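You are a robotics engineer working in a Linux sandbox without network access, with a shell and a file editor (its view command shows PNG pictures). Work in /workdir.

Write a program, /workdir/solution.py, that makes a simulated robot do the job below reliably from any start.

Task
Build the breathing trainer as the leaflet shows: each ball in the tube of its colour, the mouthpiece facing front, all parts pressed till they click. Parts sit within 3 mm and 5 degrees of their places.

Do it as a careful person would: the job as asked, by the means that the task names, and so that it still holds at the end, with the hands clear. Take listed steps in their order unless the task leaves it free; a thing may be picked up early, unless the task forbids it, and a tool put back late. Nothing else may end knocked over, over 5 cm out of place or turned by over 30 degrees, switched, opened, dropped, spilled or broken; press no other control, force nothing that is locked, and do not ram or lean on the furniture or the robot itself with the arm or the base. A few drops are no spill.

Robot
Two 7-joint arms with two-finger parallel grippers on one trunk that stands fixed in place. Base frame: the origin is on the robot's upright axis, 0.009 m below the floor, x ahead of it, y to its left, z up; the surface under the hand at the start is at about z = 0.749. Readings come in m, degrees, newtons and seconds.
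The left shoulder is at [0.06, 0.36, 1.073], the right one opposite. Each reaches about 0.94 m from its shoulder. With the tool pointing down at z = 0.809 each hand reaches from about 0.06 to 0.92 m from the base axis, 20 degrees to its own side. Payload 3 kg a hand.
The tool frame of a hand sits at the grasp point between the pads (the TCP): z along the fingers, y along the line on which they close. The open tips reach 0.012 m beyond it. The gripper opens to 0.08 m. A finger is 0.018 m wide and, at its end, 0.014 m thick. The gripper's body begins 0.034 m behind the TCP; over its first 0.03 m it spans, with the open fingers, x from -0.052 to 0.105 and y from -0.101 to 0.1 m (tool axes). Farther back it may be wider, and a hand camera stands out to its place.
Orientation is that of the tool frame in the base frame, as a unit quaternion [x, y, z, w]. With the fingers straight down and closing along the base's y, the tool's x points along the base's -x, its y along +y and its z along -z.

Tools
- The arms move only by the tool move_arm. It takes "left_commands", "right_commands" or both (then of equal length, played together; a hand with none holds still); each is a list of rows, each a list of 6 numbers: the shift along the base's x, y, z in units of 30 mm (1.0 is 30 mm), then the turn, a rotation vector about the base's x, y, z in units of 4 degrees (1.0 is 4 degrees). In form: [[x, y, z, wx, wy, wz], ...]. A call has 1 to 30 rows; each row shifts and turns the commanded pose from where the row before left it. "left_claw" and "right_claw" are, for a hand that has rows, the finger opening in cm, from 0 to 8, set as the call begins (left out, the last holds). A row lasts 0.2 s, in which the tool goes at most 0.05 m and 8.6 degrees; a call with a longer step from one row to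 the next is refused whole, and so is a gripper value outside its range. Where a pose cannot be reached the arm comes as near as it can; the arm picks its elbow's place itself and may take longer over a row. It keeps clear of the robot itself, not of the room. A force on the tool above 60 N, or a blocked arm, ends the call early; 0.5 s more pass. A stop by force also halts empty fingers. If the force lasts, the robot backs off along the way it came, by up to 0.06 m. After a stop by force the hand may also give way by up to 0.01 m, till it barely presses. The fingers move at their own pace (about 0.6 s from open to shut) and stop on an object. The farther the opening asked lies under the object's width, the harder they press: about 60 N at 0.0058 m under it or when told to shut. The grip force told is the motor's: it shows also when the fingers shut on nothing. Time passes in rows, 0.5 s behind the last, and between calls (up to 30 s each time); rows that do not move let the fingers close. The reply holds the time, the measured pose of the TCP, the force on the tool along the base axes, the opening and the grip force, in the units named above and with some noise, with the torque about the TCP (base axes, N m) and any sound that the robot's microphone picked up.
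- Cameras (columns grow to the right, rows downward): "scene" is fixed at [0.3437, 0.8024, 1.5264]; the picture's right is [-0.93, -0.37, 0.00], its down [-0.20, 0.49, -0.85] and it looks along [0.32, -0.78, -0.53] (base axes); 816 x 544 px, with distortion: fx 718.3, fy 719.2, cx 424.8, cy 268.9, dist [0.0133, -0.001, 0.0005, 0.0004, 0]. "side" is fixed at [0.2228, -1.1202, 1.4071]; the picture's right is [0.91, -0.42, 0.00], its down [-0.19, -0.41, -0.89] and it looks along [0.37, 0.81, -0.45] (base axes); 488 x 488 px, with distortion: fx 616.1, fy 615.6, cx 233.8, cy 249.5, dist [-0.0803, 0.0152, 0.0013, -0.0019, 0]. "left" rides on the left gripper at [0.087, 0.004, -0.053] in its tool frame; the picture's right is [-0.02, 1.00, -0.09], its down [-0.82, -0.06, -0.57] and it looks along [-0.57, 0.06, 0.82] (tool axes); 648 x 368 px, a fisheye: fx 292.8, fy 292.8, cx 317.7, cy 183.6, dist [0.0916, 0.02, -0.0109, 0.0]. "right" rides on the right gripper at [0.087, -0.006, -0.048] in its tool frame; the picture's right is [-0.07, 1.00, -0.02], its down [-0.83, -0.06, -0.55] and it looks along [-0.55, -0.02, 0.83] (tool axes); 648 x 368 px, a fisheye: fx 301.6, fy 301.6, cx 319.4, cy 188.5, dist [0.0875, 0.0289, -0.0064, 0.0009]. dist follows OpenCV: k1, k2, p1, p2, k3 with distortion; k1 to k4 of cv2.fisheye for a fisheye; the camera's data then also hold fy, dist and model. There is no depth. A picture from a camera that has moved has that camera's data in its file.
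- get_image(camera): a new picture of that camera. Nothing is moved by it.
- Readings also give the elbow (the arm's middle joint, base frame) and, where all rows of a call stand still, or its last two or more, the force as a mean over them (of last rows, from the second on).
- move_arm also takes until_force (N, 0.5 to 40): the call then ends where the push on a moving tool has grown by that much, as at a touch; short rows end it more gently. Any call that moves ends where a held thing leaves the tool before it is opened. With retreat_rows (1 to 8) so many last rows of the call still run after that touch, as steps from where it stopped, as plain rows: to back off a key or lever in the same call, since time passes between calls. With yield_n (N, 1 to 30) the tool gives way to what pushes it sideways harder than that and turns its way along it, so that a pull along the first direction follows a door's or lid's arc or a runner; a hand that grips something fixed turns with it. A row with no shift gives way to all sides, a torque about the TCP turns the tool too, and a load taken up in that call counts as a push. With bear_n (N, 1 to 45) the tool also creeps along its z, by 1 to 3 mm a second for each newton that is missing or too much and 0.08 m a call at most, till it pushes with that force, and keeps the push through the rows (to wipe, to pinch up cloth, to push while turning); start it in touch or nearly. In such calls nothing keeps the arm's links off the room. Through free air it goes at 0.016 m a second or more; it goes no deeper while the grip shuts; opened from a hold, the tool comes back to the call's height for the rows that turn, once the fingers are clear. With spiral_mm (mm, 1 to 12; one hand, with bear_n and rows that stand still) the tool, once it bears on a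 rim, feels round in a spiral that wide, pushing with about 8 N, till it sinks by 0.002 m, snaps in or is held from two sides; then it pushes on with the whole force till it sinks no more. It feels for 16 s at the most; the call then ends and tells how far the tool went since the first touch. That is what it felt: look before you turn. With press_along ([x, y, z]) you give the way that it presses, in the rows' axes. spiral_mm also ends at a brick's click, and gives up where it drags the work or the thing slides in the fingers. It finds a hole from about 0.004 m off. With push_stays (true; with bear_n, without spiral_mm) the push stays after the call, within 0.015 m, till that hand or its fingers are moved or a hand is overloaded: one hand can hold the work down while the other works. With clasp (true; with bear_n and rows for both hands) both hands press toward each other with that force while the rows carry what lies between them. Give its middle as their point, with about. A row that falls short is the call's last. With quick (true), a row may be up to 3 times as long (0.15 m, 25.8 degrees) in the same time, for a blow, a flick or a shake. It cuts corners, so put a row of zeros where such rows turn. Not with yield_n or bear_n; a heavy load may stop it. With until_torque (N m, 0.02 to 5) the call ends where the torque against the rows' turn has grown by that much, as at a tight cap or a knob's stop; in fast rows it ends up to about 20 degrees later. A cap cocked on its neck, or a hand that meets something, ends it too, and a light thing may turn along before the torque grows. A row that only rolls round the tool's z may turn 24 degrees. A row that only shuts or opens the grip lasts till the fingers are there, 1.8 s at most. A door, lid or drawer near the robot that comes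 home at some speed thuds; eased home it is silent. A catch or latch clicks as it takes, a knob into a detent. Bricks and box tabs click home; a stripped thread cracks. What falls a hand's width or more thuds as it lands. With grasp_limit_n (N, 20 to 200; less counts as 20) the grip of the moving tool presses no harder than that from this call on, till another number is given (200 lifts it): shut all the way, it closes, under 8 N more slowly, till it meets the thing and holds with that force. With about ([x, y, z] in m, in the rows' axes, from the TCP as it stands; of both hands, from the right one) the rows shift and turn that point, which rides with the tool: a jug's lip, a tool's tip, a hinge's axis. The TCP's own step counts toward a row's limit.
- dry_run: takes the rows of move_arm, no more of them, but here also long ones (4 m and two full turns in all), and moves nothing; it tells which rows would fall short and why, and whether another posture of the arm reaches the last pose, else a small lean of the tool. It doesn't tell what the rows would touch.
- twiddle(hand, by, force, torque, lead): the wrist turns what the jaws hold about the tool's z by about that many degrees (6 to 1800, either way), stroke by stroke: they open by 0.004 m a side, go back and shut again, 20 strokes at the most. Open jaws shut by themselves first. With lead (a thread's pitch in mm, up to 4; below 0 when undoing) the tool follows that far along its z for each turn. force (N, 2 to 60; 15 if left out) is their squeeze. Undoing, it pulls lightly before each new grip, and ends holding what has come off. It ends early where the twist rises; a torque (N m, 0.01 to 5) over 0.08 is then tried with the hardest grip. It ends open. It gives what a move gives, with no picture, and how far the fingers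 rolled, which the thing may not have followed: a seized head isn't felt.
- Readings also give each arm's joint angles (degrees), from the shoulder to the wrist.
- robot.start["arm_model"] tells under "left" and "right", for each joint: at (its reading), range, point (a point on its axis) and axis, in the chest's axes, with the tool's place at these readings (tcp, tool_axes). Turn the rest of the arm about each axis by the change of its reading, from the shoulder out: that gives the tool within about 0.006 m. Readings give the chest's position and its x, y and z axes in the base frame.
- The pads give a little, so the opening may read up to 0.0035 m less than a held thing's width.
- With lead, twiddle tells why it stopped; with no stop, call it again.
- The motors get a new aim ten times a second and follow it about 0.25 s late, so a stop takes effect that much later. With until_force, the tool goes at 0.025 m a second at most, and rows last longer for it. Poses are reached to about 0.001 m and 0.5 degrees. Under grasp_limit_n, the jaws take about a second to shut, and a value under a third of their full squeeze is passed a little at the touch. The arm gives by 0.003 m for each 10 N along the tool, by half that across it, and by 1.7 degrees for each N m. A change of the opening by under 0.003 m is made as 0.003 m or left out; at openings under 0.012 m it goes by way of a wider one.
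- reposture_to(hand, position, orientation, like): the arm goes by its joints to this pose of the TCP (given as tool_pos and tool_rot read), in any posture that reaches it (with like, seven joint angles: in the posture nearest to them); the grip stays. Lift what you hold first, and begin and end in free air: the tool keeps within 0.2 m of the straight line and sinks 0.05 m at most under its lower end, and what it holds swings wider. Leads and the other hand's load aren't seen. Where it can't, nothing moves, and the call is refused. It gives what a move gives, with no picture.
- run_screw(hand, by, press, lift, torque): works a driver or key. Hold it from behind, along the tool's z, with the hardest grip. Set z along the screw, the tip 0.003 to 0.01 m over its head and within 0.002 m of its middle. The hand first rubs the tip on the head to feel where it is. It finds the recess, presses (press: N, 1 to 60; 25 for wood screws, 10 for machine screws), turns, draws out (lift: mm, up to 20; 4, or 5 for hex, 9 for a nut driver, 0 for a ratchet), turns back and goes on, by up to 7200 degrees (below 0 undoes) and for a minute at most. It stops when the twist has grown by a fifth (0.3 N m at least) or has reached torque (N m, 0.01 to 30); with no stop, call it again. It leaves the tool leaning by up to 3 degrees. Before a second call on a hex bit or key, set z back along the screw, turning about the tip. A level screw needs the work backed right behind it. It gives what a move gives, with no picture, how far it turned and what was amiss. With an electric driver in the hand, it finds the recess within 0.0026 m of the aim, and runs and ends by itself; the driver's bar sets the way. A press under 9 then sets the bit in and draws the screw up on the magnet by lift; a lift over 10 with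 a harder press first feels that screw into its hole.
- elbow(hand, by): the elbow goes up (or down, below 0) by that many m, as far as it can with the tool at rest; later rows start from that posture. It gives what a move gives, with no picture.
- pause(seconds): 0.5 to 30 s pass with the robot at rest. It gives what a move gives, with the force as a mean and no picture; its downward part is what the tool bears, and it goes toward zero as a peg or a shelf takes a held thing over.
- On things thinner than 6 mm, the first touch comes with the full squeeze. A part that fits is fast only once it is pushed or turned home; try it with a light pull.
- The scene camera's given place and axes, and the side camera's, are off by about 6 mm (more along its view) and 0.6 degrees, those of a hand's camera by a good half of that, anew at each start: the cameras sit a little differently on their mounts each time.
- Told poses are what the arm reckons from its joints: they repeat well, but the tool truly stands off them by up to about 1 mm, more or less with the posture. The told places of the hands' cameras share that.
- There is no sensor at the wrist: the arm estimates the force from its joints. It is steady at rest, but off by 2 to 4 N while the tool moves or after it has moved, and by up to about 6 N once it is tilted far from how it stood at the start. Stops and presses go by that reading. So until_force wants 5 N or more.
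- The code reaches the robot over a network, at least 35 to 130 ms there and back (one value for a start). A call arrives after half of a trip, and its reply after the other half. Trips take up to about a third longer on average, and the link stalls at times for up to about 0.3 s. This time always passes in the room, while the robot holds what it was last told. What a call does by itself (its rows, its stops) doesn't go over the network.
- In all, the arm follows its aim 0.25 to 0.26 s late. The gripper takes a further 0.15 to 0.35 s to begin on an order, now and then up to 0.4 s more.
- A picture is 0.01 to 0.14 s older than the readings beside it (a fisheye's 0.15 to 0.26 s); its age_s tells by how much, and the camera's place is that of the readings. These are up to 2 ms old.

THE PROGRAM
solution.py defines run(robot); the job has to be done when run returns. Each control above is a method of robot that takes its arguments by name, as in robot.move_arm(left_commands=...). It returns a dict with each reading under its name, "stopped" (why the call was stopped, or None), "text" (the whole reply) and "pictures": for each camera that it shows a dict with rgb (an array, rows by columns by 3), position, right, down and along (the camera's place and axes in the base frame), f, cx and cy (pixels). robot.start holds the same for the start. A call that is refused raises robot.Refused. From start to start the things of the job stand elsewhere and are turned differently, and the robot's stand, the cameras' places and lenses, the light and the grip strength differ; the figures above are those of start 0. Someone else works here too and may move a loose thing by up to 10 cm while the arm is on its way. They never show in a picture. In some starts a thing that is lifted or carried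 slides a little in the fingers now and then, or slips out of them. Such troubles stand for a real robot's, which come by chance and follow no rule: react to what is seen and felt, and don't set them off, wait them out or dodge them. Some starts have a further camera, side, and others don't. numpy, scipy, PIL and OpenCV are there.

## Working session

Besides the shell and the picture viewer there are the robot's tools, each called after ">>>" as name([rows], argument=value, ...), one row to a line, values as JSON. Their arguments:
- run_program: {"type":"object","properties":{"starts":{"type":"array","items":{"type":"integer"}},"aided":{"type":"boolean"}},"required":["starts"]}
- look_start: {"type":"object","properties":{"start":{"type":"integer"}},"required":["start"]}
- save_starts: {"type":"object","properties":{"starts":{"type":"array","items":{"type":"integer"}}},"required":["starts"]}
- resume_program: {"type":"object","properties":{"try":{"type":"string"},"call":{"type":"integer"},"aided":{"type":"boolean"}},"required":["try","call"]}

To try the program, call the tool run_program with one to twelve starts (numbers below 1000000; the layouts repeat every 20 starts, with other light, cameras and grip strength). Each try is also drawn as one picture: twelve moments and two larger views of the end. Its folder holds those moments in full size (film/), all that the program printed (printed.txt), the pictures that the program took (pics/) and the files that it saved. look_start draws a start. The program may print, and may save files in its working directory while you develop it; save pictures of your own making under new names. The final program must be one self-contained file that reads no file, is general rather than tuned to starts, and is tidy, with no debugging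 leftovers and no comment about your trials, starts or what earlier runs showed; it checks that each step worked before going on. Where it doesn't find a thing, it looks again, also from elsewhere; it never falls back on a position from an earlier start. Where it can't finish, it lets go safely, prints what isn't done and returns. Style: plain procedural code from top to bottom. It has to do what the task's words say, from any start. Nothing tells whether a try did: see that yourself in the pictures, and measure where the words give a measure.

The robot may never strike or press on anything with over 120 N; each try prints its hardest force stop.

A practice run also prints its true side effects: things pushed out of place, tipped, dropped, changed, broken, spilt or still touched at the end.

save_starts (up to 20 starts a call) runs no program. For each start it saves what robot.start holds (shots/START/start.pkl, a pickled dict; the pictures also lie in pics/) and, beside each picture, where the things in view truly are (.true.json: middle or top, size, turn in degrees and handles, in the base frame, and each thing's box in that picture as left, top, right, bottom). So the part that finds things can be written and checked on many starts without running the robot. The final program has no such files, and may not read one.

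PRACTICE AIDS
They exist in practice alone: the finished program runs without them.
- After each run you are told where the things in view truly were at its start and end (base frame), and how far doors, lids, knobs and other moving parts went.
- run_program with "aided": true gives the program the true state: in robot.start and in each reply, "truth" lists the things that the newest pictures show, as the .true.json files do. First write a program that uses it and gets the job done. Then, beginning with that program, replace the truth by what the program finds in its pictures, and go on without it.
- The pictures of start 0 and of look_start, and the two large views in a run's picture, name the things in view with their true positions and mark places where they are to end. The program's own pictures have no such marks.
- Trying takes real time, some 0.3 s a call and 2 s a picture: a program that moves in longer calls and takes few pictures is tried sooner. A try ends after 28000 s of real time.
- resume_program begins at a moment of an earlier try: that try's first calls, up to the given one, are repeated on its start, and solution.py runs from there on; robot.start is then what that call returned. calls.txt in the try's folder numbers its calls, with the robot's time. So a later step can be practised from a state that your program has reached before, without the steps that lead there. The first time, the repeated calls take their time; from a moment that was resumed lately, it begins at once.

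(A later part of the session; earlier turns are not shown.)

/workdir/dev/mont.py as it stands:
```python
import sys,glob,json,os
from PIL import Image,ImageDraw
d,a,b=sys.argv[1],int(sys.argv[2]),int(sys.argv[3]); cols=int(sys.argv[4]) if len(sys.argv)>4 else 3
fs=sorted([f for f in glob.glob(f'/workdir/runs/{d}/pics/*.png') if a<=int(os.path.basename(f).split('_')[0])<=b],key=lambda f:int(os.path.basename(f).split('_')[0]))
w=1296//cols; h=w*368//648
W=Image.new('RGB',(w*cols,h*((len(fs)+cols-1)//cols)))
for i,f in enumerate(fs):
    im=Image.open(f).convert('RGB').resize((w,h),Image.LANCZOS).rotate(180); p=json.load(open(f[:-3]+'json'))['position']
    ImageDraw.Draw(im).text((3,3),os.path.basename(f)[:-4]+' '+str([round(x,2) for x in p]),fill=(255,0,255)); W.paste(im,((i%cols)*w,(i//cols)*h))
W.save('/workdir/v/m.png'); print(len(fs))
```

```bash
cd /workdir; cat src/p6_find.py
```

```text
# ---------------------------------------------------------------- looking

STATIONS = (((0.54, 0.44, 1.03), -10), ((0.55, 0.16, 1.03), -10), ((0.69, 0.09, 1.02), 2), ((0.70, 0.34, 1.02), 0))
SURE = {"base": 0.5, "top": 0.55, "tube": 0.51, "ball": 0.6, "filter": 0.5, "mouthpiece": 0.55}  # merits


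def viewpoints(job, hand, point, distance):
    """Free tool poses from which a hand's camera sees a point: poses, directions to the camera and costs."""
    lens, tools, costs = job["lenses"][hand], [], []
    for yaw in range(0, 360, 20):
        for pitch in range(-30, 46, 15):
            rotation = tool_rotation(yaw, pitch)
            for aside, stretch in ((0, 1), (0, 1.35), (-0.4, 1), (0.4, 1), (0, 1.8)):
                target = apply(lens, unit([aside, -0.05, 1]) * distance * stretch)
                tools.append(frame(rotation, point - rotation @ target))
                costs.append(abs(aside) + 1.5 * (stretch - 1) + abs(pitch) / 150)
    tools, boxes = np.array(tools), hand_boxes(job, hand, 0.08)
    joints, strain = inverse(job, hand, tools)
    costs = np.where(lowest_point(boxes, tools) > job["bench"] + 0.05, strain + costs, np.inf)
    tools, joints, costs = (values[np.isfinite(costs)] for values in (tools, joints, costs))
    sights, free = unit((tools @ lens)[:, :3, 3] - point), np.ones(len(tools), bool)
    for weight, points in [(0.7, obstacles(job))] + [(3.0, arm_points(job, holder)) for holder in job["held"]]:
        points = thinned(points, 0.01)
        gaps = np.minimum(clearance(boxes, tools, points, 0.045), arm_clearance(job, hand, joints, points))
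        free &= gaps > 0.025
        costs += weight * ramp(gaps, 0.045, 0.0)
        around = points[np.abs(np.linalg.norm(points - point, axis=1) - 0.14) < 0.08] - point
        costs += weight * (unit(around) @ sights.T > np.cos(np.radians(10))).any(0)
    costs += np.abs(angle_between(sights, UP) - 35) / 40
    return tools[free], sights[free], costs[free]


def look(job, point, count, distance=0.2, hands=HANDS, side=(0.0, 0.0, 0.0)):
    """Pictures of a point from unlike directions, best from one side, by the hand that gets the best ones."""
    tours = []
    for hand in hands:
        tools, sights, costs = viewpoints(job, hand, point, distance)
        costs, chosen = costs - sights @ side, []
        total = 2 * np.linalg.norm(tool_pose(job, hand)[:3, 3] - point)
        for _ in range(count if len(tools) else 0):
            chosen.append(costs.argmin())
            total += costs.min()
            costs = costs + 1.5 * ramp(angle_between(sights, sights[chosen[-1]]), 55, 0)
        if chosen:
            rolls = inverse(job, hand, tools[chosen])[0][:, 6]
            order = np.argsort(rolls * np.sign(rolls.mean() - joint_angles(job, hand)[6]))
            tours.append((total, hand, tools[chosen][order]))
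    if not tours:
        return []
    _, hand, tools = cheapest(*tours)
    park(job, OTHER[hand])
    views = []
    for tool in tools:
        travel(job, hand, tool)
        if opening(job, hand) < 0.07:
            set_fingers(job, hand, 0.08)
        views.append(take_picture(job, hand))
    return views


def peek(job, hand, point, across=(0.0, 0.0, 0.0)):
    """Up to two pictures of a point, best across a direction, past the other arm, which stays where it is."""
    tools, sights, costs = viewpoints(job, hand, point, 0.22)
    costs, views = costs - sights @ (SIDE[hand] * EY - UP) + 3 * (sights @ across) ** 2, []
    set_fingers(job, hand, 0.08)
    for _ in range(min(10, len(tools))):
        k = costs.argmin()
        costs += 1.5 * ramp(angle_between(sights, sights[k]), 55, 0)
        way = [tool_pose(job, hand)] + way_to(job, hand, tools[k])
        if in_reach(job, hand, way + [tools[k]]):
            follow(job, hand, way, tools[k])
            views.append(take_picture(job, hand))
            move(job, hand, way[::-1], 0.04)
        if len(views) == 2:
            break
    return views


def sweep(job, offsets):
    """Pictures of the whole bench from above: at each station, one for each offset."""
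    groups = []
    for hand in HANDS:
        park(job, OTHER[hand])
        for station, pitch in STATIONS:
            groups.append([])
            for offset in offsets:
                travel(job, hand, frame(tool_rotation(0, pitch), np.add(station, offset) * [1, SIDE[hand], 1]))
                groups[-1].append(take_picture(job, hand))
    return groups


def second_opinion(job, name, merit, pose, views):
    """Lets the other hand's camera judge a doubtful find. Gives merit, pose and pictures."""
    model = job["models"][name]
    if 0.3 < merit < SURE[model["type"]]:
        place = apply(pose, model["middle"])
        others = look(job, place, 2, 0.22, [OTHER[views[0]["camera"]]])
        for second, seen in best_first([rated(job, name, pose, others)] + search(job, name, others, place)):
            if second > SURE[model["type"]] and np.linalg.norm(apply(seen, model["middle"]) - place) < 0.02:
                return second, seen, others
    return merit, pose, views


def inspect(job, name, lead):
    """Looks closely where a part may be, and follows it if it shows nearby. Gives merit, pose and pictures."""
    model = job["models"][name]
    for _ in range(3):
        set_pose(job, name, lead)
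        aim = middle_of(job, name) - 0.03 * UP * (name == "base")
        views = look(job, aim, 2, 0.23 if name == "base" else 0.18)
        found = best_first([rated(job, name, lead, views)] + search(job, name, views, aim))
        if found[0][0] < SURE[model["type"]]:
            views += look(job, aim, 2, 0.27, side=2 * UP)
            found = best_first([rated(job, name, found[0][1], views)] + search(job, name, views, aim)
                               + (search_tumbled(job, name, views, aim) if name != "base" else []))
        merit, lead = found[0]
        if merit < 0.25 or np.linalg.norm(apply(lead, model["middle"]) - middle_of(job, name)) < 0.03:
            return second_opinion(job, name, merit, lead, views)
    return 0.0, lead, views


def wider_looks(job, last):
    """Sets of pictures for a missing part: round where it was, against the first survey, and from other places."""
    if last is not None:
        yield look(job, np.append(last[:2, 3], job["bench"]), 4, 0.3)
        yield [dict(group[0], earlier=view) for group, view in zip(sweep(job, [(0, 0, 0)]), job["first views"])]
    for _ in range(2):
        yield sum(sweep(job, [job["dice"].uniform((-0.06, -0.06, 0), (0.02, 0.06, 0.02))]), [])


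def leads_to(job, name, last):
    """Poses at which a part may be: where it was last, then what ever wider looks suggest."""
    if last is not None:
        yield last
    for views in wider_looks(job, last):
        job["poses"] = {other: pose for other, pose in job["poses"].items() if other != name or name == "base"}
        tried = []
        for merit, pose in search(job, name, views):
            place = apply(pose, job["models"][name]["middle"])
            if (merit > 0.3 and len(tried) < 2 and within_bench(job, place) > -0.02
                    and all(np.linalg.norm(place - other) > 0.05 for other in tried)):
                tried.append(place)
                yield pose


def locate(job, name):
    """Finds a part that stands or lies loose. Gives the pictures that show it."""
    sure, last = SURE[job["models"][name]["type"]], job["poses"].get(name)
    best = (sure - 0.08, last, [])
    for lead in leads_to(job, name, last):
        best = best_first([best, inspect(job, name, lead)])[0]
        if best[0] > sure - 0.04:
            break
    if best[1] is not None:
        set_pose(job, name, best[1])
    if not best[2]:
        raise Setback("the %s is not to be seen" % name)
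    clear_clutter(job, name)
    return best[2]


# ---------------------------------------------------------------- surveying the bench

def crowded(points, count, radius):
    return points[cKDTree(points).query(points, count + 1)[0][:, -1] < radius]


def clutter_near(job, name, margin):
    near = np.linalg.norm(job["clutter"] - middle_of(job, name), axis=1) < job["models"][name]["radius"] + margin
    near[near] = gap_to(job, name, job["clutter"][near]) < margin
    return near


def clear_clutter(job, name):
    """Takes a part's own points out of the clutter."""
    job["clutter"] = job["clutter"][~clutter_near(job, name, 0.009)]


def map_clutter(job, clouds):
    """Keeps the stereo points that are on no part as obstacles. Tall things show sparsely at their tops."""
    clouds = [cloud[(cloud[:, 2] > job["bench"] + 0.007) & (cloud[:, 0] > 0.42)] for cloud in clouds]
    points = np.vstack(clouds)
    witnesses = sum(cKDTree(cloud).query(points)[0] < 0.006 for cloud in clouds)
    job["clutter"] = thinned(np.vstack([points[witnesses > 1]] + [crowded(cloud, 6, 0.012) for cloud in clouds]), 0.004)
    for name in job["poses"]:
        clear_clutter(job, name)
    tops = crowded(crowded(job["clutter"], 4, 0.012), 14, 0.025) - 0.004 * UP
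    tall = cKDTree(tops[tops[:, 2] > job["bench"] + 0.11] * (1, 1, 0.15))
    tops = np.vstack([tops, points[tall.query(points * (1, 1, 0.15))[0] < 0.01] + 0.004 * UP])
    columns = np.vstack([tops - depth * UP for depth in np.arange(0, 0.3, 0.012)])
    job["clutter"] = np.vstack([thinned(columns[columns[:, 2] > job["bench"]], 0.006), np.zeros(3)])


def find_front_edge(job, views):
    """The line along which the bench's colour begins, as a frame on it whose x points into the bench."""
    steps, seen = 0.0, 0.5
    for view in views:
        colours, shown = plan_view(job, view, job["bench"])
        unlike = np.minimum(np.linalg.norm(colours - BENCH_COLOUR, axis=2), 0.4)
        shown = shown[:-2] & shown[2:]
        steps, seen = steps + shown * (unlike[:-2] - unlike[2:]), seen + shown
    steps = cv2.GaussianBlur(np.pad(steps / seen, ((1, 1), (0, 0))), (0, 0), 1.0)
    lines = [frame(turn(UP, yaw), (x, 0.0, job["bench"]))
             for x, yaw in product(np.arange(0.38, 0.72, 0.002), np.arange(-30, 30, 0.5))]
    return max(lines, key=lambda line: steps[cell_of(apply(line, np.linspace(-0.5 * EY, 0.5 * EY, 120)))].mean())


def within_bench(job, points):
    """How far points lie behind the bench's front edge."""
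    return unapply(job["edge"], points)[..., 0]


def edge_risk(job, points):
    """From 0 to 1, how easily a part that is lost over some points would roll off the bench."""
    return ramp(within_bench(job, points), 0.2, 0.0) ** 2


def free_spots(job, points, radius, count, near):
    """Places on the bench in easy reach, with room of about a radius to some points."""
    spots = grid_at(job["bench"])[::3, ::3].reshape(-1, 3)
    room = cKDTree(points[:, :2]).query(spots[:, :2])[0] - radius
    reach = reach_to(job, spots)
    costs = 2 * (ramp(room, 0.05, 0) + ramp(reach, 0.64, 0.8) + np.linalg.norm(spots - near, axis=1))
    costs += 4 * edge_risk(job, spots)
    costs[(room < 0.008) | (reach > 0.8) | (within_bench(job, spots) < radius + 0.02) | (np.abs(spots[:, 1]) > 0.6)] = np.inf
    chosen = []
    while len(chosen) < count and np.isfinite(costs.min()):
        chosen.append((costs.min(), spots[costs.argmin()]))
        costs[np.linalg.norm(spots - chosen[-1][1], axis=1) < 0.06] = np.inf
    return chosen


def feel_bench(job):
    """Measures the bench's height with a fingertip. Tells whether that worked."""
    for _, spot in free_spots(job, obstacles(job), 0.03, 8, np.array([0.62, 0.0, job["bench"]])):
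        cost, hand, tool = fingertip_pose(job, [spot], 0.0, obstacles(job), (0,))
        if np.isfinite(cost):
            touched = touch(job, hand, tool, 0.0, 0.015)
            height = tool_pose(job, hand)[2, 3] - FINGER_TIP
            steer(job, hand, shifted(tool, 0.05 * UP))
            if touched and abs(height - job["bench"]) < 0.008:
                job["bench"] = height
                return True
    return False


def socket_colours(job, views):
    """The order of the colours of the base's rings."""
    rings = np.array([circle(18.3, DECK, x, ROW_Y) for x in (-PITCH, 0, PITCH)]) * job["scale"] / 1000
    seen = np.hstack([colours_at(job, view, project(job, view, apply(job["poses"]["base"], rings))) for view in views])
    match = {colour: paint_match(seen, PAINT[colour]).mean(1) for colour in COLOURS}
    return max(permutations(COLOURS), key=lambda order: sum(match[colour][k] for k, colour in enumerate(order)))


def calibrate_on_base(job, rise):
    """Calibrates with pictures of the base from all round, near and far; anew if it seems to have moved between them."""
    mounts, scale, bench = dict(job["mounts"]), job["scale"], job["bench"]
    for least in (0.3, 0.3, 0.0):
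        aim = apply(job["poses"]["base"], 0.03 * UP)
        views = sum((look(job, aim, count, distance, [hand])
                     for hand in HANDS for count, distance in ((2, 0.34), (3, 0.2))), [])
        for _, pose in search(job, "base", views[-5:])[:1]:
            set_pose(job, "base", shifted(pose, (bench - pose[2, 3]) * UP))
            calibrate(job, views, (12, 10, 7, 4, 3, 2, 2), rise)
        agreed = [agreement(job, "base", job["poses"]["base"], [view]) for view in views]
        if min(agreed) >= least and np.median(agreed) > 0.45:
            return views
        job.update(mounts=dict(mounts), bench=bench)
        set_scale(job, scale)
        set_pose(job, "base", inspect(job, "base", job["poses"]["base"])[1])
    raise Setback("the cameras could not be calibrated")


def map_bench(job, groups):
    """Notes the bench's edge, the parts and the clutter that groups of pictures show."""
    views = [group[0] for group in groups]
    job["edge"], job["poses"] = find_front_edge(job, views), {}
    for name in job["models"]:
        for merit, pose in search(job, name, views)[:1]:
            if merit > 0.3 or name == "base":
                set_pose(job, name, pose)
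    map_clutter(job, [apply(camera_pose(job, group[0]), stereo_points(job, group)) for group in groups])


def survey(job):
    """Maps the bench, finds the parts, and measures the kit, the bench's height and the cameras' seats."""
    groups = sweep(job, [(0, 0, 0), (-0.04, 0, 0), (0, 0.04, 0)])
    views = job["first views"] = [group[0] for group in groups]
    balance_colours(job, views)
    found = search(job, "base", views)
    if not found:
        raise Setback("the base is not to be seen")
    job["poses"] = {"base": found[0][1]}
    calibrate(job, views, (8, 8, 6, 4, 3), 0.02)
    map_bench(job, groups)
    close = calibrate_on_base(job, 1e-6 if feel_bench(job) else 0.02)
    job["order"] = socket_colours(job, close)
    job["shapes"] = kit_shapes(job["order"])
    set_scale(job, job["scale"])
    base = job["poses"]["base"]
    map_bench(job, groups)
    set_pose(job, "base", base)
```

```bash
cd /workdir; cut -c1-210 runs/063_start146/calls.txt | sed -n 115,290p | awk '{print}' | cut -c1-150 | grep -v get_image | head -150
```

```text
115 120.2 s pause
117 120.4 s dry_run
118 122.2 s move_arm
119 123.0 s move_arm
120 124.4 s pause
122 124.7 s dry_run
123 126.4 s move_arm
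124 127.2 s move_arm
125 128.5 s pause
127 158.5 s dry_run
128 162.5 s move_arm
129 163.2 s move_arm
130 164.6 s move_arm
131 164.7 s dry_run
132 171.1 s move_arm
133 172.5 s move_arm
134 175.3 s move_arm
135 176.5 s move_arm
136 177.2 s move_arm
137 177.5 s dry_run
138 182.6 s move_arm
139 183.4 s move_arm
140 184.7 s move_arm
141 186.1 s pause
143 186.3 s dry_run
144 190.7 s move_arm
145 191.4 s move_arm
146 192.8 s pause
148 193.1 s dry_run
149 195.8 s move_arm
150 197.2 s move_arm
151 198.5 s pause
153 198.7 s dry_run
154 202.1 s move_arm
155 202.9 s move_arm
156 204.3 s pause
158 204.6 s dry_run
159 210.6 s move_arm
160 211.4 s move_arm
161 212.7 s pause
163 213.1 s dry_run
164 219.7 s move_arm
165 222.6 s move_arm
166 223.4 s move_arm
167 223.5 s dry_run
168 229.1 s move_arm
169 229.9 s move_arm
170 231.2 s pause
172 231.5 s dry_run
173 235.6 s move_arm
174 236.4 s move_arm
175 237.8 s pause
177 238.1 s dry_run
178 240.5 s move_arm
179 241.9 s move_arm
180 243.2 s pause
182 243.4 s dry_run
183 247.4 s move_arm
184 248.2 s move_arm
185 249.5 s pause
187 249.7 s dry_run
188 253.1 s move_arm
189 253.8 s move_arm
190 255.2 s pause
192 285.3 s dry_run
193 288.9 s move_arm
194 290.2 s move_arm
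195 291.6 s pause
197 291.9 s dry_run
198 297.1 s move_arm
199 297.8 s move_arm
200 299.2 s pause
202 306.6 s move_arm
203 306.8 s dry_run
204 309.3 s move_arm
205 310.2 s move_arm
206 311.6 s pause
208 313.7 s move_arm
209 315.2 s move_arm
210 316.4 s move_arm
211 317.4 s pause
212 318.8 s move_arm
213 320.1 s pause
215 321.5 s dry_run
216 325.2 s move_arm
217 326.0 s move_arm
218 327.4 s pause
220 328.4 s dry_run
221 329.8 s move_arm
222 330.5 s move_arm
223 334.6 s move_arm
224 335.5 s move_arm
225 336.6 s pause
226 338.3 s move_arm
227 339.3 s dry_run
228 342.3 s move_arm
229 343.7 s move_arm
230 345.2 s move_arm
231 346.6 s pause
233 346.9 s dry_run
234 351.4 s move_arm
235 352.2 s move_arm
236 353.5 s pause
238 364.7 s move_arm
239 364.9 s dry_run
240 367.9 s move_arm
241 369.4 s move_arm
242 370.8 s pause
244 372.9 s move_arm
245 374.5 s move_arm
246 376.1 s move_arm
247 377.2 s pause
248 378.6 s move_arm
249 380.0 s pause
251 381.6 s dry_run
252 387.0 s move_arm
253 388.1 s move_arm
254 389.4 s pause
256 391.1 s dry_run
257 392.6 s move_arm
258 393.4 s move_arm
259 397.6 s move_arm
260 398.8 s move_arm
261 399.8 s pause
262 401.6 s move_arm
263 402.3 s dry_run
264 407.5 s move_arm
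265 408.2 s move_arm
266 409.2 s move_arm
267 410.5 s pause
269 410.8 s dry_run
270 414.7 s move_arm
271 415.5 s move_arm
272 416.9 s pause
274 424.1 s move_arm
275 424.3 s dry_run
276 429.0 s move_arm
277 429.8 s move_arm
278 431.1 s pause
280 433.5 s move_arm
281 435.0 s move_arm
282 436.2 s move_arm
283 437.2 s pause
284 438.6 s move_arm
285 439.9 s pause
287 442.8 s dry_run
288 448.5 s move_arm
289 449.9 s move_arm
290 450.7 s move_arm
```

```bash
cd /workdir; ls runs/063_start146/pics | grep png | tr '\n' ' '; cat src/p5_room.py
```

```text
000_left.png 000_right.png 000_scene.png 000_side.png 010_left.png 016_left.png 021_left.png 027_left.png 033_left.png 038_left.png 044_left.png 050_left.png 056_left.png 062_left.png 067_left.png 073_left.png 083_right.png 088_right.png 094_right.png 100_right.png 106_right.png 111_right.png 117_right.png 123_right.png 128_right.png 134_right.png 140_right.png 145_right.png 164_left.png 170_left.png 175_left.png 181_left.png 186_left.png 197_right.png 202_right.png 207_right.png 213_right.png 218_right.png 224_right.png 229_right.png 236_right.png 243_right.png 249_right.png 263_right.png 268_right.png 275_right.png 282_right.png 288_right.png 302_right.png 307_right.png 314_right.png 321_right.png 328_right.png 338_right.png 344_right.png 349_right.png 354_right.png 366_left.png 373_left.png 379_left.png 

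# ---------------------------------------------------------------- room for the hand

FINGER_BOXES = 6
FINGER_TIP = 0.012


def hand_boxes(job, hand, width):
    """Lower and upper corners of boxes that cover the hand, in its tool frame; the fingers come first."""
    inner = 500 * width
    finger = [((-9, inner, -10), (9, inner + 14, 1000 * FINGER_TIP)),
              ((-10, inner + 2, -24), (10, inner + 21, -10)),
              ((-11, inner + 2, -40), (11, inner + 27, -24))]
    finger += [((x0, -y1, z0), (x1, -y0, z1)) for (x0, y0, z0), (x1, y1, z1) in finger]
    lens = 1000 * job["lenses"][hand][:3, 3]
    body = [((-21, -102, -70), (21, 102, -37)),
            ((-31, -104, -110), (31, 104, -70)),
            ((-52, -20, -76), (-21, 20, -34)),
            (lens - (17, 16, 9), lens + (17, 16, 9)),
            (lens - (9, 16, 17), lens + (9, 16, 17)),
            ((21, -12, -100), (80, 12, -52)),
            ((-55, -55, -200), (55, 55, -110))]
    boxes = np.array(finger + body) / 1000
    return boxes[:, 0], boxes[:, 1]


def stereo_points(job, views):
    """Points on textured surfaces in the first picture's camera frame, from pictures a few centimetres apart."""
    u, v = np.meshgrid(np.arange(-262, 262) / 250, np.arange(-154, 154) / 250)
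    angle, eye = np.hypot(u, v), camera_pose(job, views[0])
    rays = np.dstack([u * np.sinc(angle / np.pi), v * np.sinc(angle / np.pi), np.cos(angle)])
    few_rays = cv2.resize(rays, None, fx=0.25, fy=0.25, interpolation=cv2.INTER_AREA)
    roots = [np.sqrt(view["rgb"].astype(np.float32) + 10) for view in views]
    details = [cv2.GaussianBlur(root, (0, 0), 0.8) - cv2.GaussianBlur(root, (0, 0), 2.5) for root in roots]

    def laid_on_rays(k, nearness):
        pixels = project(job, views[k], apply(eye, few_rays / nearness)).astype(np.float32)
        return cv2.remap(details[k], cv2.resize(pixels, None, fx=4, fy=4), None, cv2.INTER_LINEAR)

    def energy(image):
        return cv2.blur(image * image, (7, 7))[::2, ::2].sum(2)

    first, levels = laid_on_rays(0, 1.0), np.arange(0.05, 8.5, 0.07)
    costs = np.array([sum(energy(laid_on_rays(k, level) - first) for k in range(1, len(views))) for level in levels])
    best, least = costs.argmin(0), costs.min(0)
    rival = np.where(np.abs(np.arange(len(levels))[:, None, None] - best) > 3, costs, np.inf).min(0)
    own = (first[::2, ::2] ** 2).sum(2)
    sure = ((least < 0.8 * energy(first)) & (rival > 2 * least) & (best > 15) & (best < len(levels) - 1)
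            & (own > 0.7 * energy(first)) & (own > 8 * np.median(own)))
    before, here, after = (costs[(best[sure] + k,) + np.nonzero(sure)] for k in (-1, 0, 1))
    nearness = levels[best[sure]] + 0.035 * (before - after) / (before - 2 * here + after + 1e-9)
    return rays[::2, ::2][sure] / nearness[:, None]


def thinned(points, spacing):
    return points[np.unique(np.round(points / spacing), axis=0, return_index=True)[1]]


def obstacles(job, *but):
    """Points on the clutter and on the parts that are not in a hand."""
    but += tuple(hold["name"] for hold in job["held"].values())
    return np.vstack([job["clutter"]] + [apply(pose, job["models"][name]["skin"])
                                         for name, pose in job["poses"].items() if name not in but])


def lowest_point(boxes, tools):
    low, high = boxes
    upward = tools[:, 2, :3]
    return tools[:, 2, 3] + (upward @ (low + high).T - np.abs(upward) @ (high - low).T).min(1) / 2


def clearance(boxes, tools, points, enough=0.03):
    """For each tool pose, the least gap between points and boxes that ride on the tool."""
    low, high = boxes
    middle, half = (low.min(0) + high.max(0)) / 2, (high.max(0) - low.min(0)) / 2 + enough
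    gaps = np.full(len(tools), enough)
    for k, tool in enumerate(tools):
        local = unapply(tool, points)
        for axis in (2, 0, 1):
            local = local[np.abs(local[:, axis] - middle[axis]) < half[axis]]
        beyond = np.maximum(low.T[..., None] - local.T[:, None], local.T[:, None] - high.T[..., None])
        gaps[k] = (np.linalg.norm(np.maximum(beyond, 0), axis=0) + np.minimum(beyond.max(0), 0)).min(initial=enough)
    return gaps


def forearm_line(job, hand, joints):
    """For each posture, the middles of balls that cover wrist and forearm; the two join in a bulge at one side."""
    tools, axes, places = forward(job["arms"][hand], joints)
    forearm = np.linspace(places[:, 4], places[:, 3], 6)[:4]
    return np.array([tools[:, :3, 3] - 0.21 * tools[:, :3, 2], *forearm, *(forearm[:2] - 0.04 * SIDE[hand] * axes[:, 5])])


def arm_clearance(job, hand, joints, points):
    """For each posture, the least gap that wrist and forearm leave to points and to the bench."""
    line = forearm_line(job, hand, joints)
    gaps = cKDTree(points).query(line, eps=0.05, distance_upper_bound=0.13)[0]
    return np.minimum(gaps, line[..., 2] - job["bench"]).min(0) - 0.085


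# ---------------------------------------------------------------- moving about

def hand_points(job, hand, width):
    low, high = hand_boxes(job, hand, width)
    lattices = [np.meshgrid(*(np.linspace(a, b, int((b - a) / (0.005 if k < FINGER_BOXES else 0.014)) + 2)
                              for a, b in zip(low[k], high[k]))) for k in range(len(low))]
    return np.vstack([np.stack(lattice, -1).reshape(-1, 3) for lattice in lattices])


def arm_points(job, hand):
    """Points on a hand, its wrist and its forearm as they stand."""
    balls = forearm_line(job, hand, joint_angles(job, hand)[None]) + thinned(sphere(0.075, 0), 0.03)
    return np.vstack([apply(tool_pose(job, hand), hand_points(job, hand, opening(job, hand))), balls.reshape(-1, 3)])


def height_map(job, floor, radius):
    """For each cell, the top of what stands within a radius of it, or a floor."""
    points, heights = obstacles(job), np.full(GRID.shape[:2], floor)
    np.maximum.at(heights, cell_of(points), points[:, 2])
    return cv2.dilate(heights, cv2.getStructuringElement(cv2.MORPH_ELLIPSE, [2 * round(radius / CELL) + 1] * 2))


def free_heights(job, hand, tools, floor):
    """For tool poses, the height from which hand, load and forearm pass over what is under them, and over a floor."""
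    body = [thinned(hand_points(job, hand, opening(job, hand)), 0.01), thinned(sphere(0.075, -0.21), 0.02)]
    if hand in job["held"]:
        hold = job["held"][hand]
        body.append(thinned(apply(hold["pose"], job["models"][hold["name"]]["skin"]), 0.007))
    body, heights = np.vstack(body), height_map(job, floor, 0.02)
    placed = (apply(tool, body) for tool in tools)
    for_hand = 0.02 + np.array([np.max(heights[cell_of(points)] - points[:, 2]) for points in placed])
    joints, strain = inverse(job, hand, tools)
    line = forearm_line(job, hand, joints)
    for_arm = np.max(height_map(job, job["bench"], 0.07)[cell_of(line)] - line[..., 2], 0)
    for_arm += 0.08 + 0.05 * ramp(lean_of(tools), 10, 45)  # a leaning wrist sinks when the elbow drifts
    return tools[:, 2, 3] + np.maximum(for_hand, np.where(np.isfinite(strain), for_arm, -np.inf))


def cheapest_cells(costs, first, last):
    """The cheapest chain of neighbouring cells between two cells of a grid."""
    total = np.full(costs.shape, np.inf)
    total[last] = 0.0
    steps = np.hypot(*np.mgrid[-1:2, -1:2])
    for _ in range(2 * sum(costs.shape)):
        total = np.minimum(total, costs + ndimage.grey_erosion(total, structure=-steps, mode="constant", cval=np.inf))
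    chain, padded = [first], np.pad(total, 1, constant_values=np.inf)
    while chain[-1] != last:
        row, column = chain[-1]
        down, right = divmod((padded[row:row + 3, column:column + 3] + steps + 9e9 * (steps == 0)).argmin(), 3)
        chain.append((row + down - 1, column + right - 1))
    return tuple(np.array(chain).T)


def overhead(job, hand, tool, height):
    """A reachable pose at a height over a tool pose, drawn in as far as needed, and its joint angles."""
    inward = -unit(shoulder_to_wrist(job["arms"][hand], tool) * [1, 1, 0])
    tools = np.array([shifted(tool, UP * max(0.0, height - tool[2, 3]) + inward * pull)
                      for pull in (0.0, 0.01, 0.025, -0.025, 0.05, -0.05, 0.1)])
    joints, strain = inverse(job, hand, tools)
    k = np.isfinite(strain).argmax()
    return tools[k], joints[k]


def way_to(job, hand, goal):
    """Poses that lead to above a goal, clear of the other arm. A load goes low, and round things rather than over."""
    start, loaded = tool_pose(job, hand), hand in job["held"]
    ends = inverse(job, hand, [start, goal])[0]
    line = np.linspace(*ends, int(np.abs((ends[1] - ends[0]) / [1.7, 2.5, 2.5, 2.5, 6, 6, 7]).max()) + 2)
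    line = forward(job["arms"][hand], line)[0]
    line[0], line[-1] = start, goal
    aside = np.cross(UP, goal[:3, 3] - start[:3, 3])
    floor = job["bench"] + 0.12 * (not loaded and np.linalg.norm(aside) > 0.1)
    other = thinned(arm_points(job, OTHER[hand]), 0.02)
    for spread in (0, 9):
        offsets = 0.02 * np.arange(-spread, spread + 1)
        tools = np.vstack([shifted(line, offset * unit(aside)) for offset in offsets])
        needed = free_heights(job, hand, tools, floor)
        near_ends = [end[2, 3] - (3 if loaded else 1) * np.linalg.norm((tools - end)[:, :2, 3], axis=1)
                     for end in (start, goal)]
        tools[:, 2, 3] = np.max([needed] + near_ends, 0, initial=0 if loaded else min(start[2, 3], goal[2, 3]))
        joints, strain = inverse(job, hand, tools)
        gaps = np.minimum(clearance(hand_boxes(job, hand, opening(job, hand)), tools, other),
                          arm_clearance(job, hand, joints, other))
        costs = np.minimum(strain, 50) + 50 * ramp(gaps, 0.02, -0.01) + 40 * (needed - needed.min())
        if loaded:
            costs += 8 * edge_risk(job, tools[:, :3, 3]) + 10 * ramp(within_bench(job, tools[:, :3, 3]), 0.04, -0.02)
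        chain = cheapest_cells(costs.reshape(len(offsets), -1), (spread, 0), (spread, len(line) - 1))
        way = tools.reshape(len(offsets), -1, 4, 4)[chain]
        if costs.max() < (1.5 if loaded else 12):
            break
    way[:, 2, 3] = ndimage.grey_closing(ndimage.maximum_filter1d(way[:, 2, 3], 3), 5)
    return list(way)


def steer(job, hand, goal, **options):
    """Goes straight to a pose and takes out what is left of the error."""
    for _ in range(3):
        move_through(job, hand, [goal], **options)
        tool = tool_pose(job, hand)
        if np.linalg.norm(tool[:3, 3] - goal[:3, 3]) < 0.0015 and np.abs(tool - goal).max() < 0.015:
            return
    raise Setback("the %s hand falls short of a pose" % hand)


def reposture(job, hand, tool, joints):
    call(job, "reposture_to", hand=hand, position=tool[:3, 3].tolist(), like=joints.tolist(),
         orientation=Rotation.from_matrix(tool[:3, :3]).as_quat().tolist())


def follow(job, hand, way, goal):
    """Goes along a way, and from its end gently down to a goal."""
    way = way + [shifted(goal, min(0.02, way[-1][2, 3] - goal[2, 3]) * UP)]
    move_through(job, hand, way, pace=0.022 if hand in job["held"] else 0.04)
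    steer(job, hand, goal, until_force=12)


def travel(job, hand, goal):
    """Takes a hand to a pose, past whatever stands between."""
    way = way_to(job, hand, goal)
    if not in_reach(job, hand, way + [goal]):
        move(job, hand, [overhead(job, hand, way[0], job["bench"] + 0.34)[0]])
        reposture(job, hand, *overhead(job, hand, goal, job["bench"] + 0.34))
        way = way[-1:]
    follow(job, hand, way, goal)


def park(job, hand):
    """Takes a hand out of the way, and its arm back to the usual posture."""
    place = frame(tool_rotation(25 * SIDE[hand]), (0.56, 0.6 * SIDE[hand], job["bench"] + 0.33))
    if np.abs(tool_pose(job, hand) - place).max() > 0.02:
        travel(job, hand, place)
        joints = inverse(job, hand, place)[0][0]
        if np.abs(joint_angles(job, hand) - joints).max() > 35:
            reposture(job, hand, place, joints)
            steer(job, hand, place)
```

```bash
cd /workdir; python3 dev/mont.py 063_start146 224 379 4
```

```text
22
```

View /workdir/v/m.png

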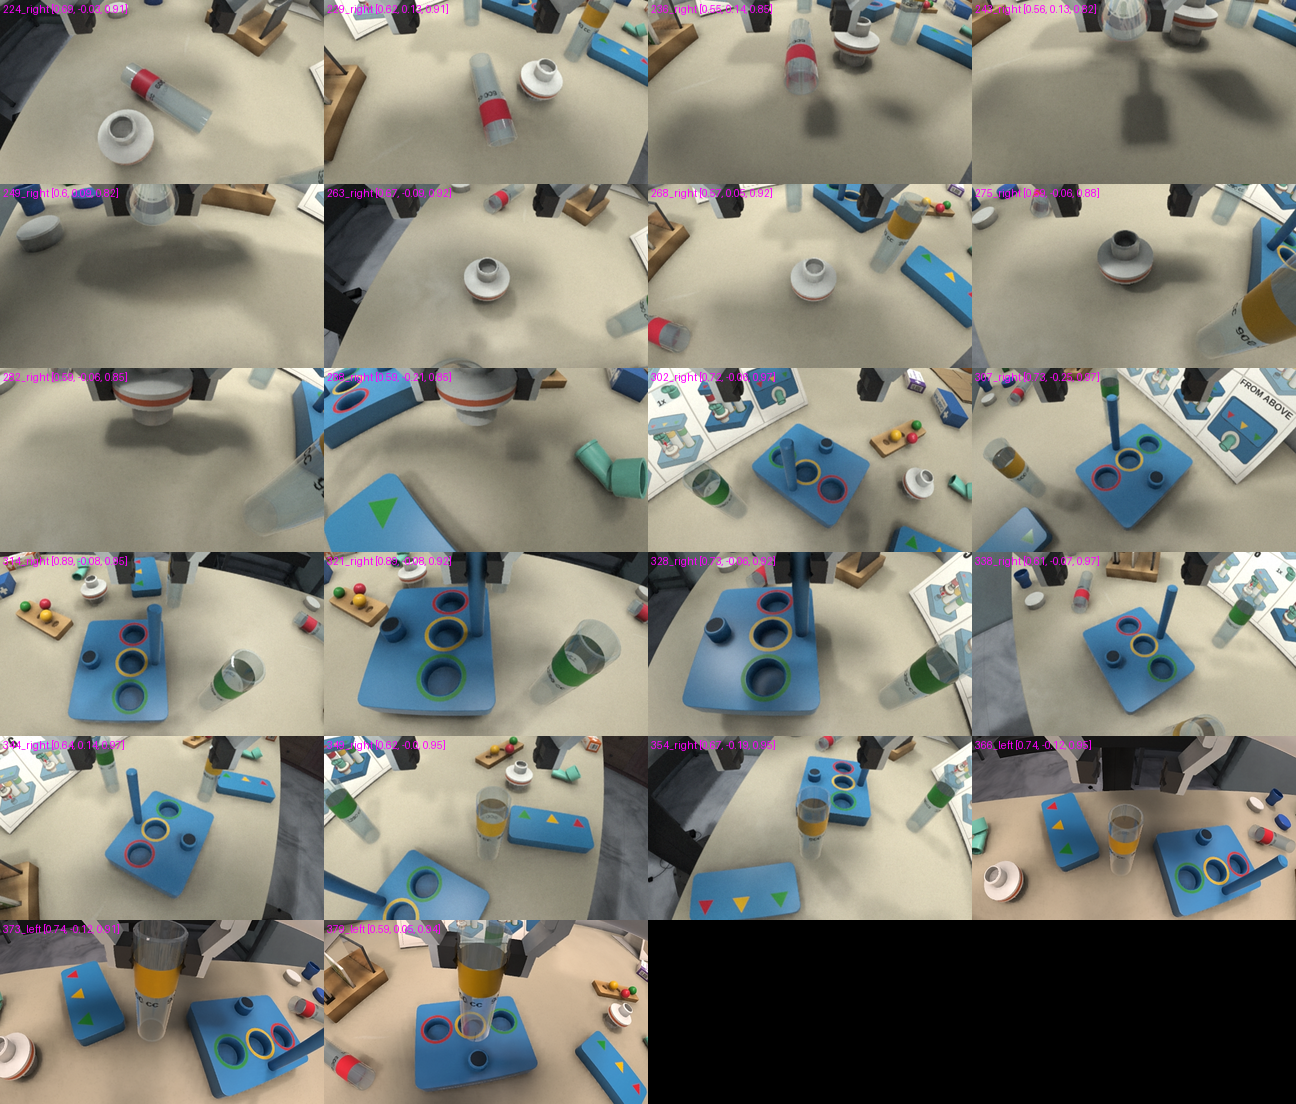

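```bash
cd /workdir; sed -n 355,434p runs/063_start146/calls.txt | tr '\n' ';'; echo; cat src/p4_arms.py; ls runs/063_start146/film
```

```text
355 563.8 s dry_run;356 565.1 s move_arm;357 566.2 s move_arm;358 567.8 s pause;359 569.0 s move_arm;360 569.3 s dry_run;361 570.8 s move_arm;362 572.0 s move_arm;363 573.5 s pause;364 574.7 s move_arm;365 575.0 s dry_run;366 576.5 s move_arm;367 577.9 s move_arm;368 579.5 s pause;369 580.6 s move_arm;370 580.9 s dry_run;371 582.2 s move_arm;372 583.4 s move_arm;373 584.9 s pause;374 586.1 s move_arm;375 586.4 s dry_run;376 587.9 s move_arm;377 589.0 s move_arm;378 590.6 s pause;379 591.8 s move_arm;380 592.1 s dry_run;381 593.6 s move_arm;382 594.8 s move_arm;383 596.4 s pause;384 597.6 s move_arm;385 597.9 s dry_run;386 599.3 s move_arm;387 600.4 s move_arm;388 602.0 s pause;389 603.1 s move_arm;390 603.4 s dry_run;391 604.8 s move_arm;392 606.0 s move_arm;393 607.5 s pause;394 608.8 s move_arm;395 609.3 s dry_run;396 610.6 s move_arm;397 611.8 s move_arm;398 613.3 s pause;399 614.5 s move_arm;400 614.8 s dry_run;401 616.2 s move_arm;402 617.3 s move_arm;403 618.9 s pause;404 620.0 s move_arm;405 620.3 s dry_run;406 622.1 s move_arm;407 623.4 s move_arm;408 624.9 s pause;409 626.1 s move_arm;410 626.4 s dry_run;411 628.0 s move_arm;412 629.1 s move_arm;413 630.7 s pause;414 631.8 s move_arm;415 632.1 s dry_run;416 633.7 s move_arm;417 634.8 s move_arm;418 636.4 s pause;419 637.5 s move_arm;420 637.9 s dry_run;421 639.4 s move_arm;422 640.6 s move_arm;423 642.2 s pause;424 643.3 s move_arm;425 643.6 s dry_run;426 645.2 s move_arm;427 646.4 s move_arm;428 647.6 s move_arm;429 648.7 s move_arm;430 650.3 s pause;431 651.7 s move_arm;432 651.8 s dry_run;433 656.2 s move_arm;434 657.0 s move_arm;


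# ---------------------------------------------------------------- arm kinematics

def read_arm(start, hand):
    arm = {key: np.array(value, float) for key, value in start["arm_model"][hand].items()}
    chest = frame(np.array(start["chest axes"]).T, start["chest position"])
    arm["point"] = apply(chest, arm["point"])
    arm["axis"] = unit(arm["axis"] @ chest[:3, :3].T)
    arm["tool"] = chest @ frame(arm["tool_axes"].T, arm["tcp"])
    arm["low"], arm["high"] = arm["range"][:, 0] + 4.0, arm["range"][:, 1] - 4.0
    arm["low"][3] = 32.0  # the elbow is stretched here
    return arm


def forward(arm, joints):
    """Tool poses, joint axes and joint points for rows of joint angles."""
    rotation, offset = np.tile(np.eye(3), (len(joints), 1, 1)), np.zeros((len(joints), 3))
    axes, points = [], []
    for axis, point, angle in zip(arm["axis"], arm["point"], np.radians(joints - arm["at"]).T):
        axes.append(rotation @ axis)
        points.append(rotation @ point + offset)
        cross, angle = np.cross(np.eye(3), axis), angle[:, None, None]
        rotation = rotation @ (np.eye(3) + np.sin(angle) * cross + (1 - np.cos(angle)) * (cross @ cross))
        offset = points[-1] - rotation @ point
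    moved = np.tile(np.eye(4), (len(joints), 1, 1))
    moved[:, :3, :3], moved[:, :3, 3] = rotation, offset
    return moved @ arm["tool"], np.stack(axes, 1), np.stack(points, 1)


def lean_of(tools):
    return angle_between(-UP, tools[..., :3, 2])


def yaw_of(tools):
    """The turn about the vertical that is left when a tool's lean is taken back."""
    lean = unit(np.cross(-UP, tools[..., :3, 2])) * lean_of(tools)[..., None]
    return heading(-(turn(lean, -1.0) @ tools[..., :3, :3])[..., 0])


def tool_rotation(yaw, pitch=0.0):
    """Fingers down and the camera looking toward yaw; pitch swings the fingers that way."""
    return turn(UP, yaw) @ turn(EY, -pitch) @ FINGERS_DOWN


def shoulder_to_wrist(arm, tools):
    return tools[..., :3, 3] - 0.207 * tools[..., :3, 2] - arm["point"][0]


def reach_to(job, points):
    """How far points are from the nearer shoulder, seen from above."""
    return np.min([np.linalg.norm((points - arm["point"][0])[..., :2], axis=-1) for arm in job["arms"].values()], 0)


def inverse(job, hand, tools):
    """Elbow-up joint angles for tool poses, and each posture's strain (inf where out of reach)."""
    arm, tools = job["arms"][hand], np.reshape(tools, (-1, 4, 4))
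    joints, strain = np.tile([0.0, 30, 0, 95, 0, 55, 0], (len(tools), 1)), np.full(len(tools), np.inf)
    near = np.linalg.norm(shoulder_to_wrist(arm, tools), axis=1) < 0.81
    if not near.any():
        return joints, strain
    goal, q = tools[near], joints[near]
    bearing = heading(shoulder_to_wrist(arm, goal))
    q[:, 0] = -SIDE[hand] * bearing
    q[:, 6] = wrap(SIDE[hand] * (yaw_of(goal) - bearing) + 45) - 45
    for k in range(36):
        q = np.clip(q, arm["low"], arm["high"])
        now, axes, points = forward(arm, q)
        twist = Rotation.from_matrix(goal[:, :3, :3] @ now[:, :3, :3].transpose(0, 2, 1)).as_rotvec()
        error = np.hstack([goal[:, :3, 3] - now[:, :3, 3], 0.3 * twist])
        columns = np.concatenate([np.cross(axes, now[:, None, :3, 3] - points), 0.3 * axes], 2)
        pull = (columns @ error[..., None])[..., 0]
        free = ~(((q <= arm["low"]) & (pull < 0)) | ((q >= arm["high"]) & (pull > 0)))
        columns = columns * free[..., None]
        rows = columns.transpose(0, 2, 1)
        relax = -np.radians(q) * [0, 0, 0.3, 0, 0.1, 0, 0] * (k < 20)
        wanted = error[..., None] - rows @ relax[..., None]
        step = relax + (columns @ np.linalg.solve(rows @ columns + 2e-4 * np.eye(6), wanted))[..., 0]
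        q = q + np.degrees(step / np.maximum(1, np.abs(step).max(1, keepdims=True) / 0.35))
    room = np.minimum(q - arm["low"], arm["high"] - q)
    effort = (ramp(room, 25, 0) ** 2).sum(1) + ramp(np.abs(q[:, 4]), 60, 150) + ramp(np.abs(q[:, 2]), 40, 90)
    reached = (np.linalg.norm(error, axis=1) < 0.0008) & (points[:, 3, 2] > arm["point"][0, 2] - 0.09)
    joints[near], strain[near] = q, np.where(reached, effort, np.inf)
    return joints, strain


# ---------------------------------------------------------------- robot calls

def call(job, control, **arguments):
    """Uses a control, and keeps track of the readings, of clicks and of what the hands hold."""
    reply = getattr(job["robot"], control)(**arguments)
    job["reading"] = dict(job["reading"], **reply)
    job["clicked"] |= any(sound in str(reply.get("heard")) for sound in ("snap", "click"))
    for hand, hold in job["held"].items():
        job["poses"][hold["name"]] = tool_pose(job, hand) @ hold["pose"]
    return reply


def tool_pose(job, hand):
    reading = job["reading"]
    return frame(Rotation.from_quat(reading[hand + "_tool_rot"]).as_matrix(), reading[hand + "_tool_pos"])


def joint_angles(job, hand):
    return np.array(job["reading"][hand + "_joint angles"])


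def opening(job, hand):
    return job["reading"][hand + "_grip_width"]


def force_on(job, hand):
    """The force on a tool, less what was read just before it last felt its way down."""
    return job["reading"][hand + "_ft_force"] - job["idle"]


def rows_along(start, path, pace):
    rows = []
    for goal in path:
        way, twist = (goal - start)[:3, 3], twist_between(start, goal)
        count = int(max(np.linalg.norm(way) / pace, np.linalg.norm(twist) / 8.0)) + 1
        rows += [(np.append(way / 0.03, twist / 4.0) / count).tolist()] * count
        start = goal
    return rows


def move(job, hand, path, pace=0.03, **options):
    """Moves the tool through poses. Tells whether it got through without a stop."""
    rows = rows_along(tool_pose(job, hand), path, pace)
    for first in range(0, len(rows), 30):
        if call(job, "move_arm", **{hand + "_commands": rows[first:first + 30]}, **options)["stopped"]:
            return False
    return True


def move_through(job, hand, path, **options):
    """Moves the tool through poses; a stop is a setback."""
    if not move(job, hand, path, **options):
        raise Setback(job["reading"]["stopped"].split(";")[0])


def in_reach(job, hand, path):
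    """Asks the arm whether it can follow a path from its present posture."""
    path = [path[k] for k in np.unique(np.linspace(0, len(path) - 1, 30).round().astype(int))]
    rows = [np.append((b - a)[:3, 3] / 0.03, twist_between(a, b) / 4.0).tolist()
            for a, b in zip([tool_pose(job, hand)] + path, path)]
    return "fall short" not in call(job, "dry_run", **{hand + "_commands": rows})["text"]


def set_fingers(job, hand, width, **options):
    centimetres = float(np.clip(100 * width, 0.0, 8.0))
    call(job, "move_arm", **{hand + "_commands": [[0.0] * 6], hand + "_claw": centimetres}, **options)


def take_picture(job, camera):
    call(job, "pause", seconds=0.8)  # a picture is older than the readings beside it
    return make_view(job, camera, call(job, "get_image", camera=camera)["pictures"][camera])
00_0s.png
01_29s.png
02_53s.png
03_77s.png
04_104s.png
05_159s.png
06_193s.png
07_243s.png
08_344s.png
09_429s.png
10_539s.png
11_657s.png
```

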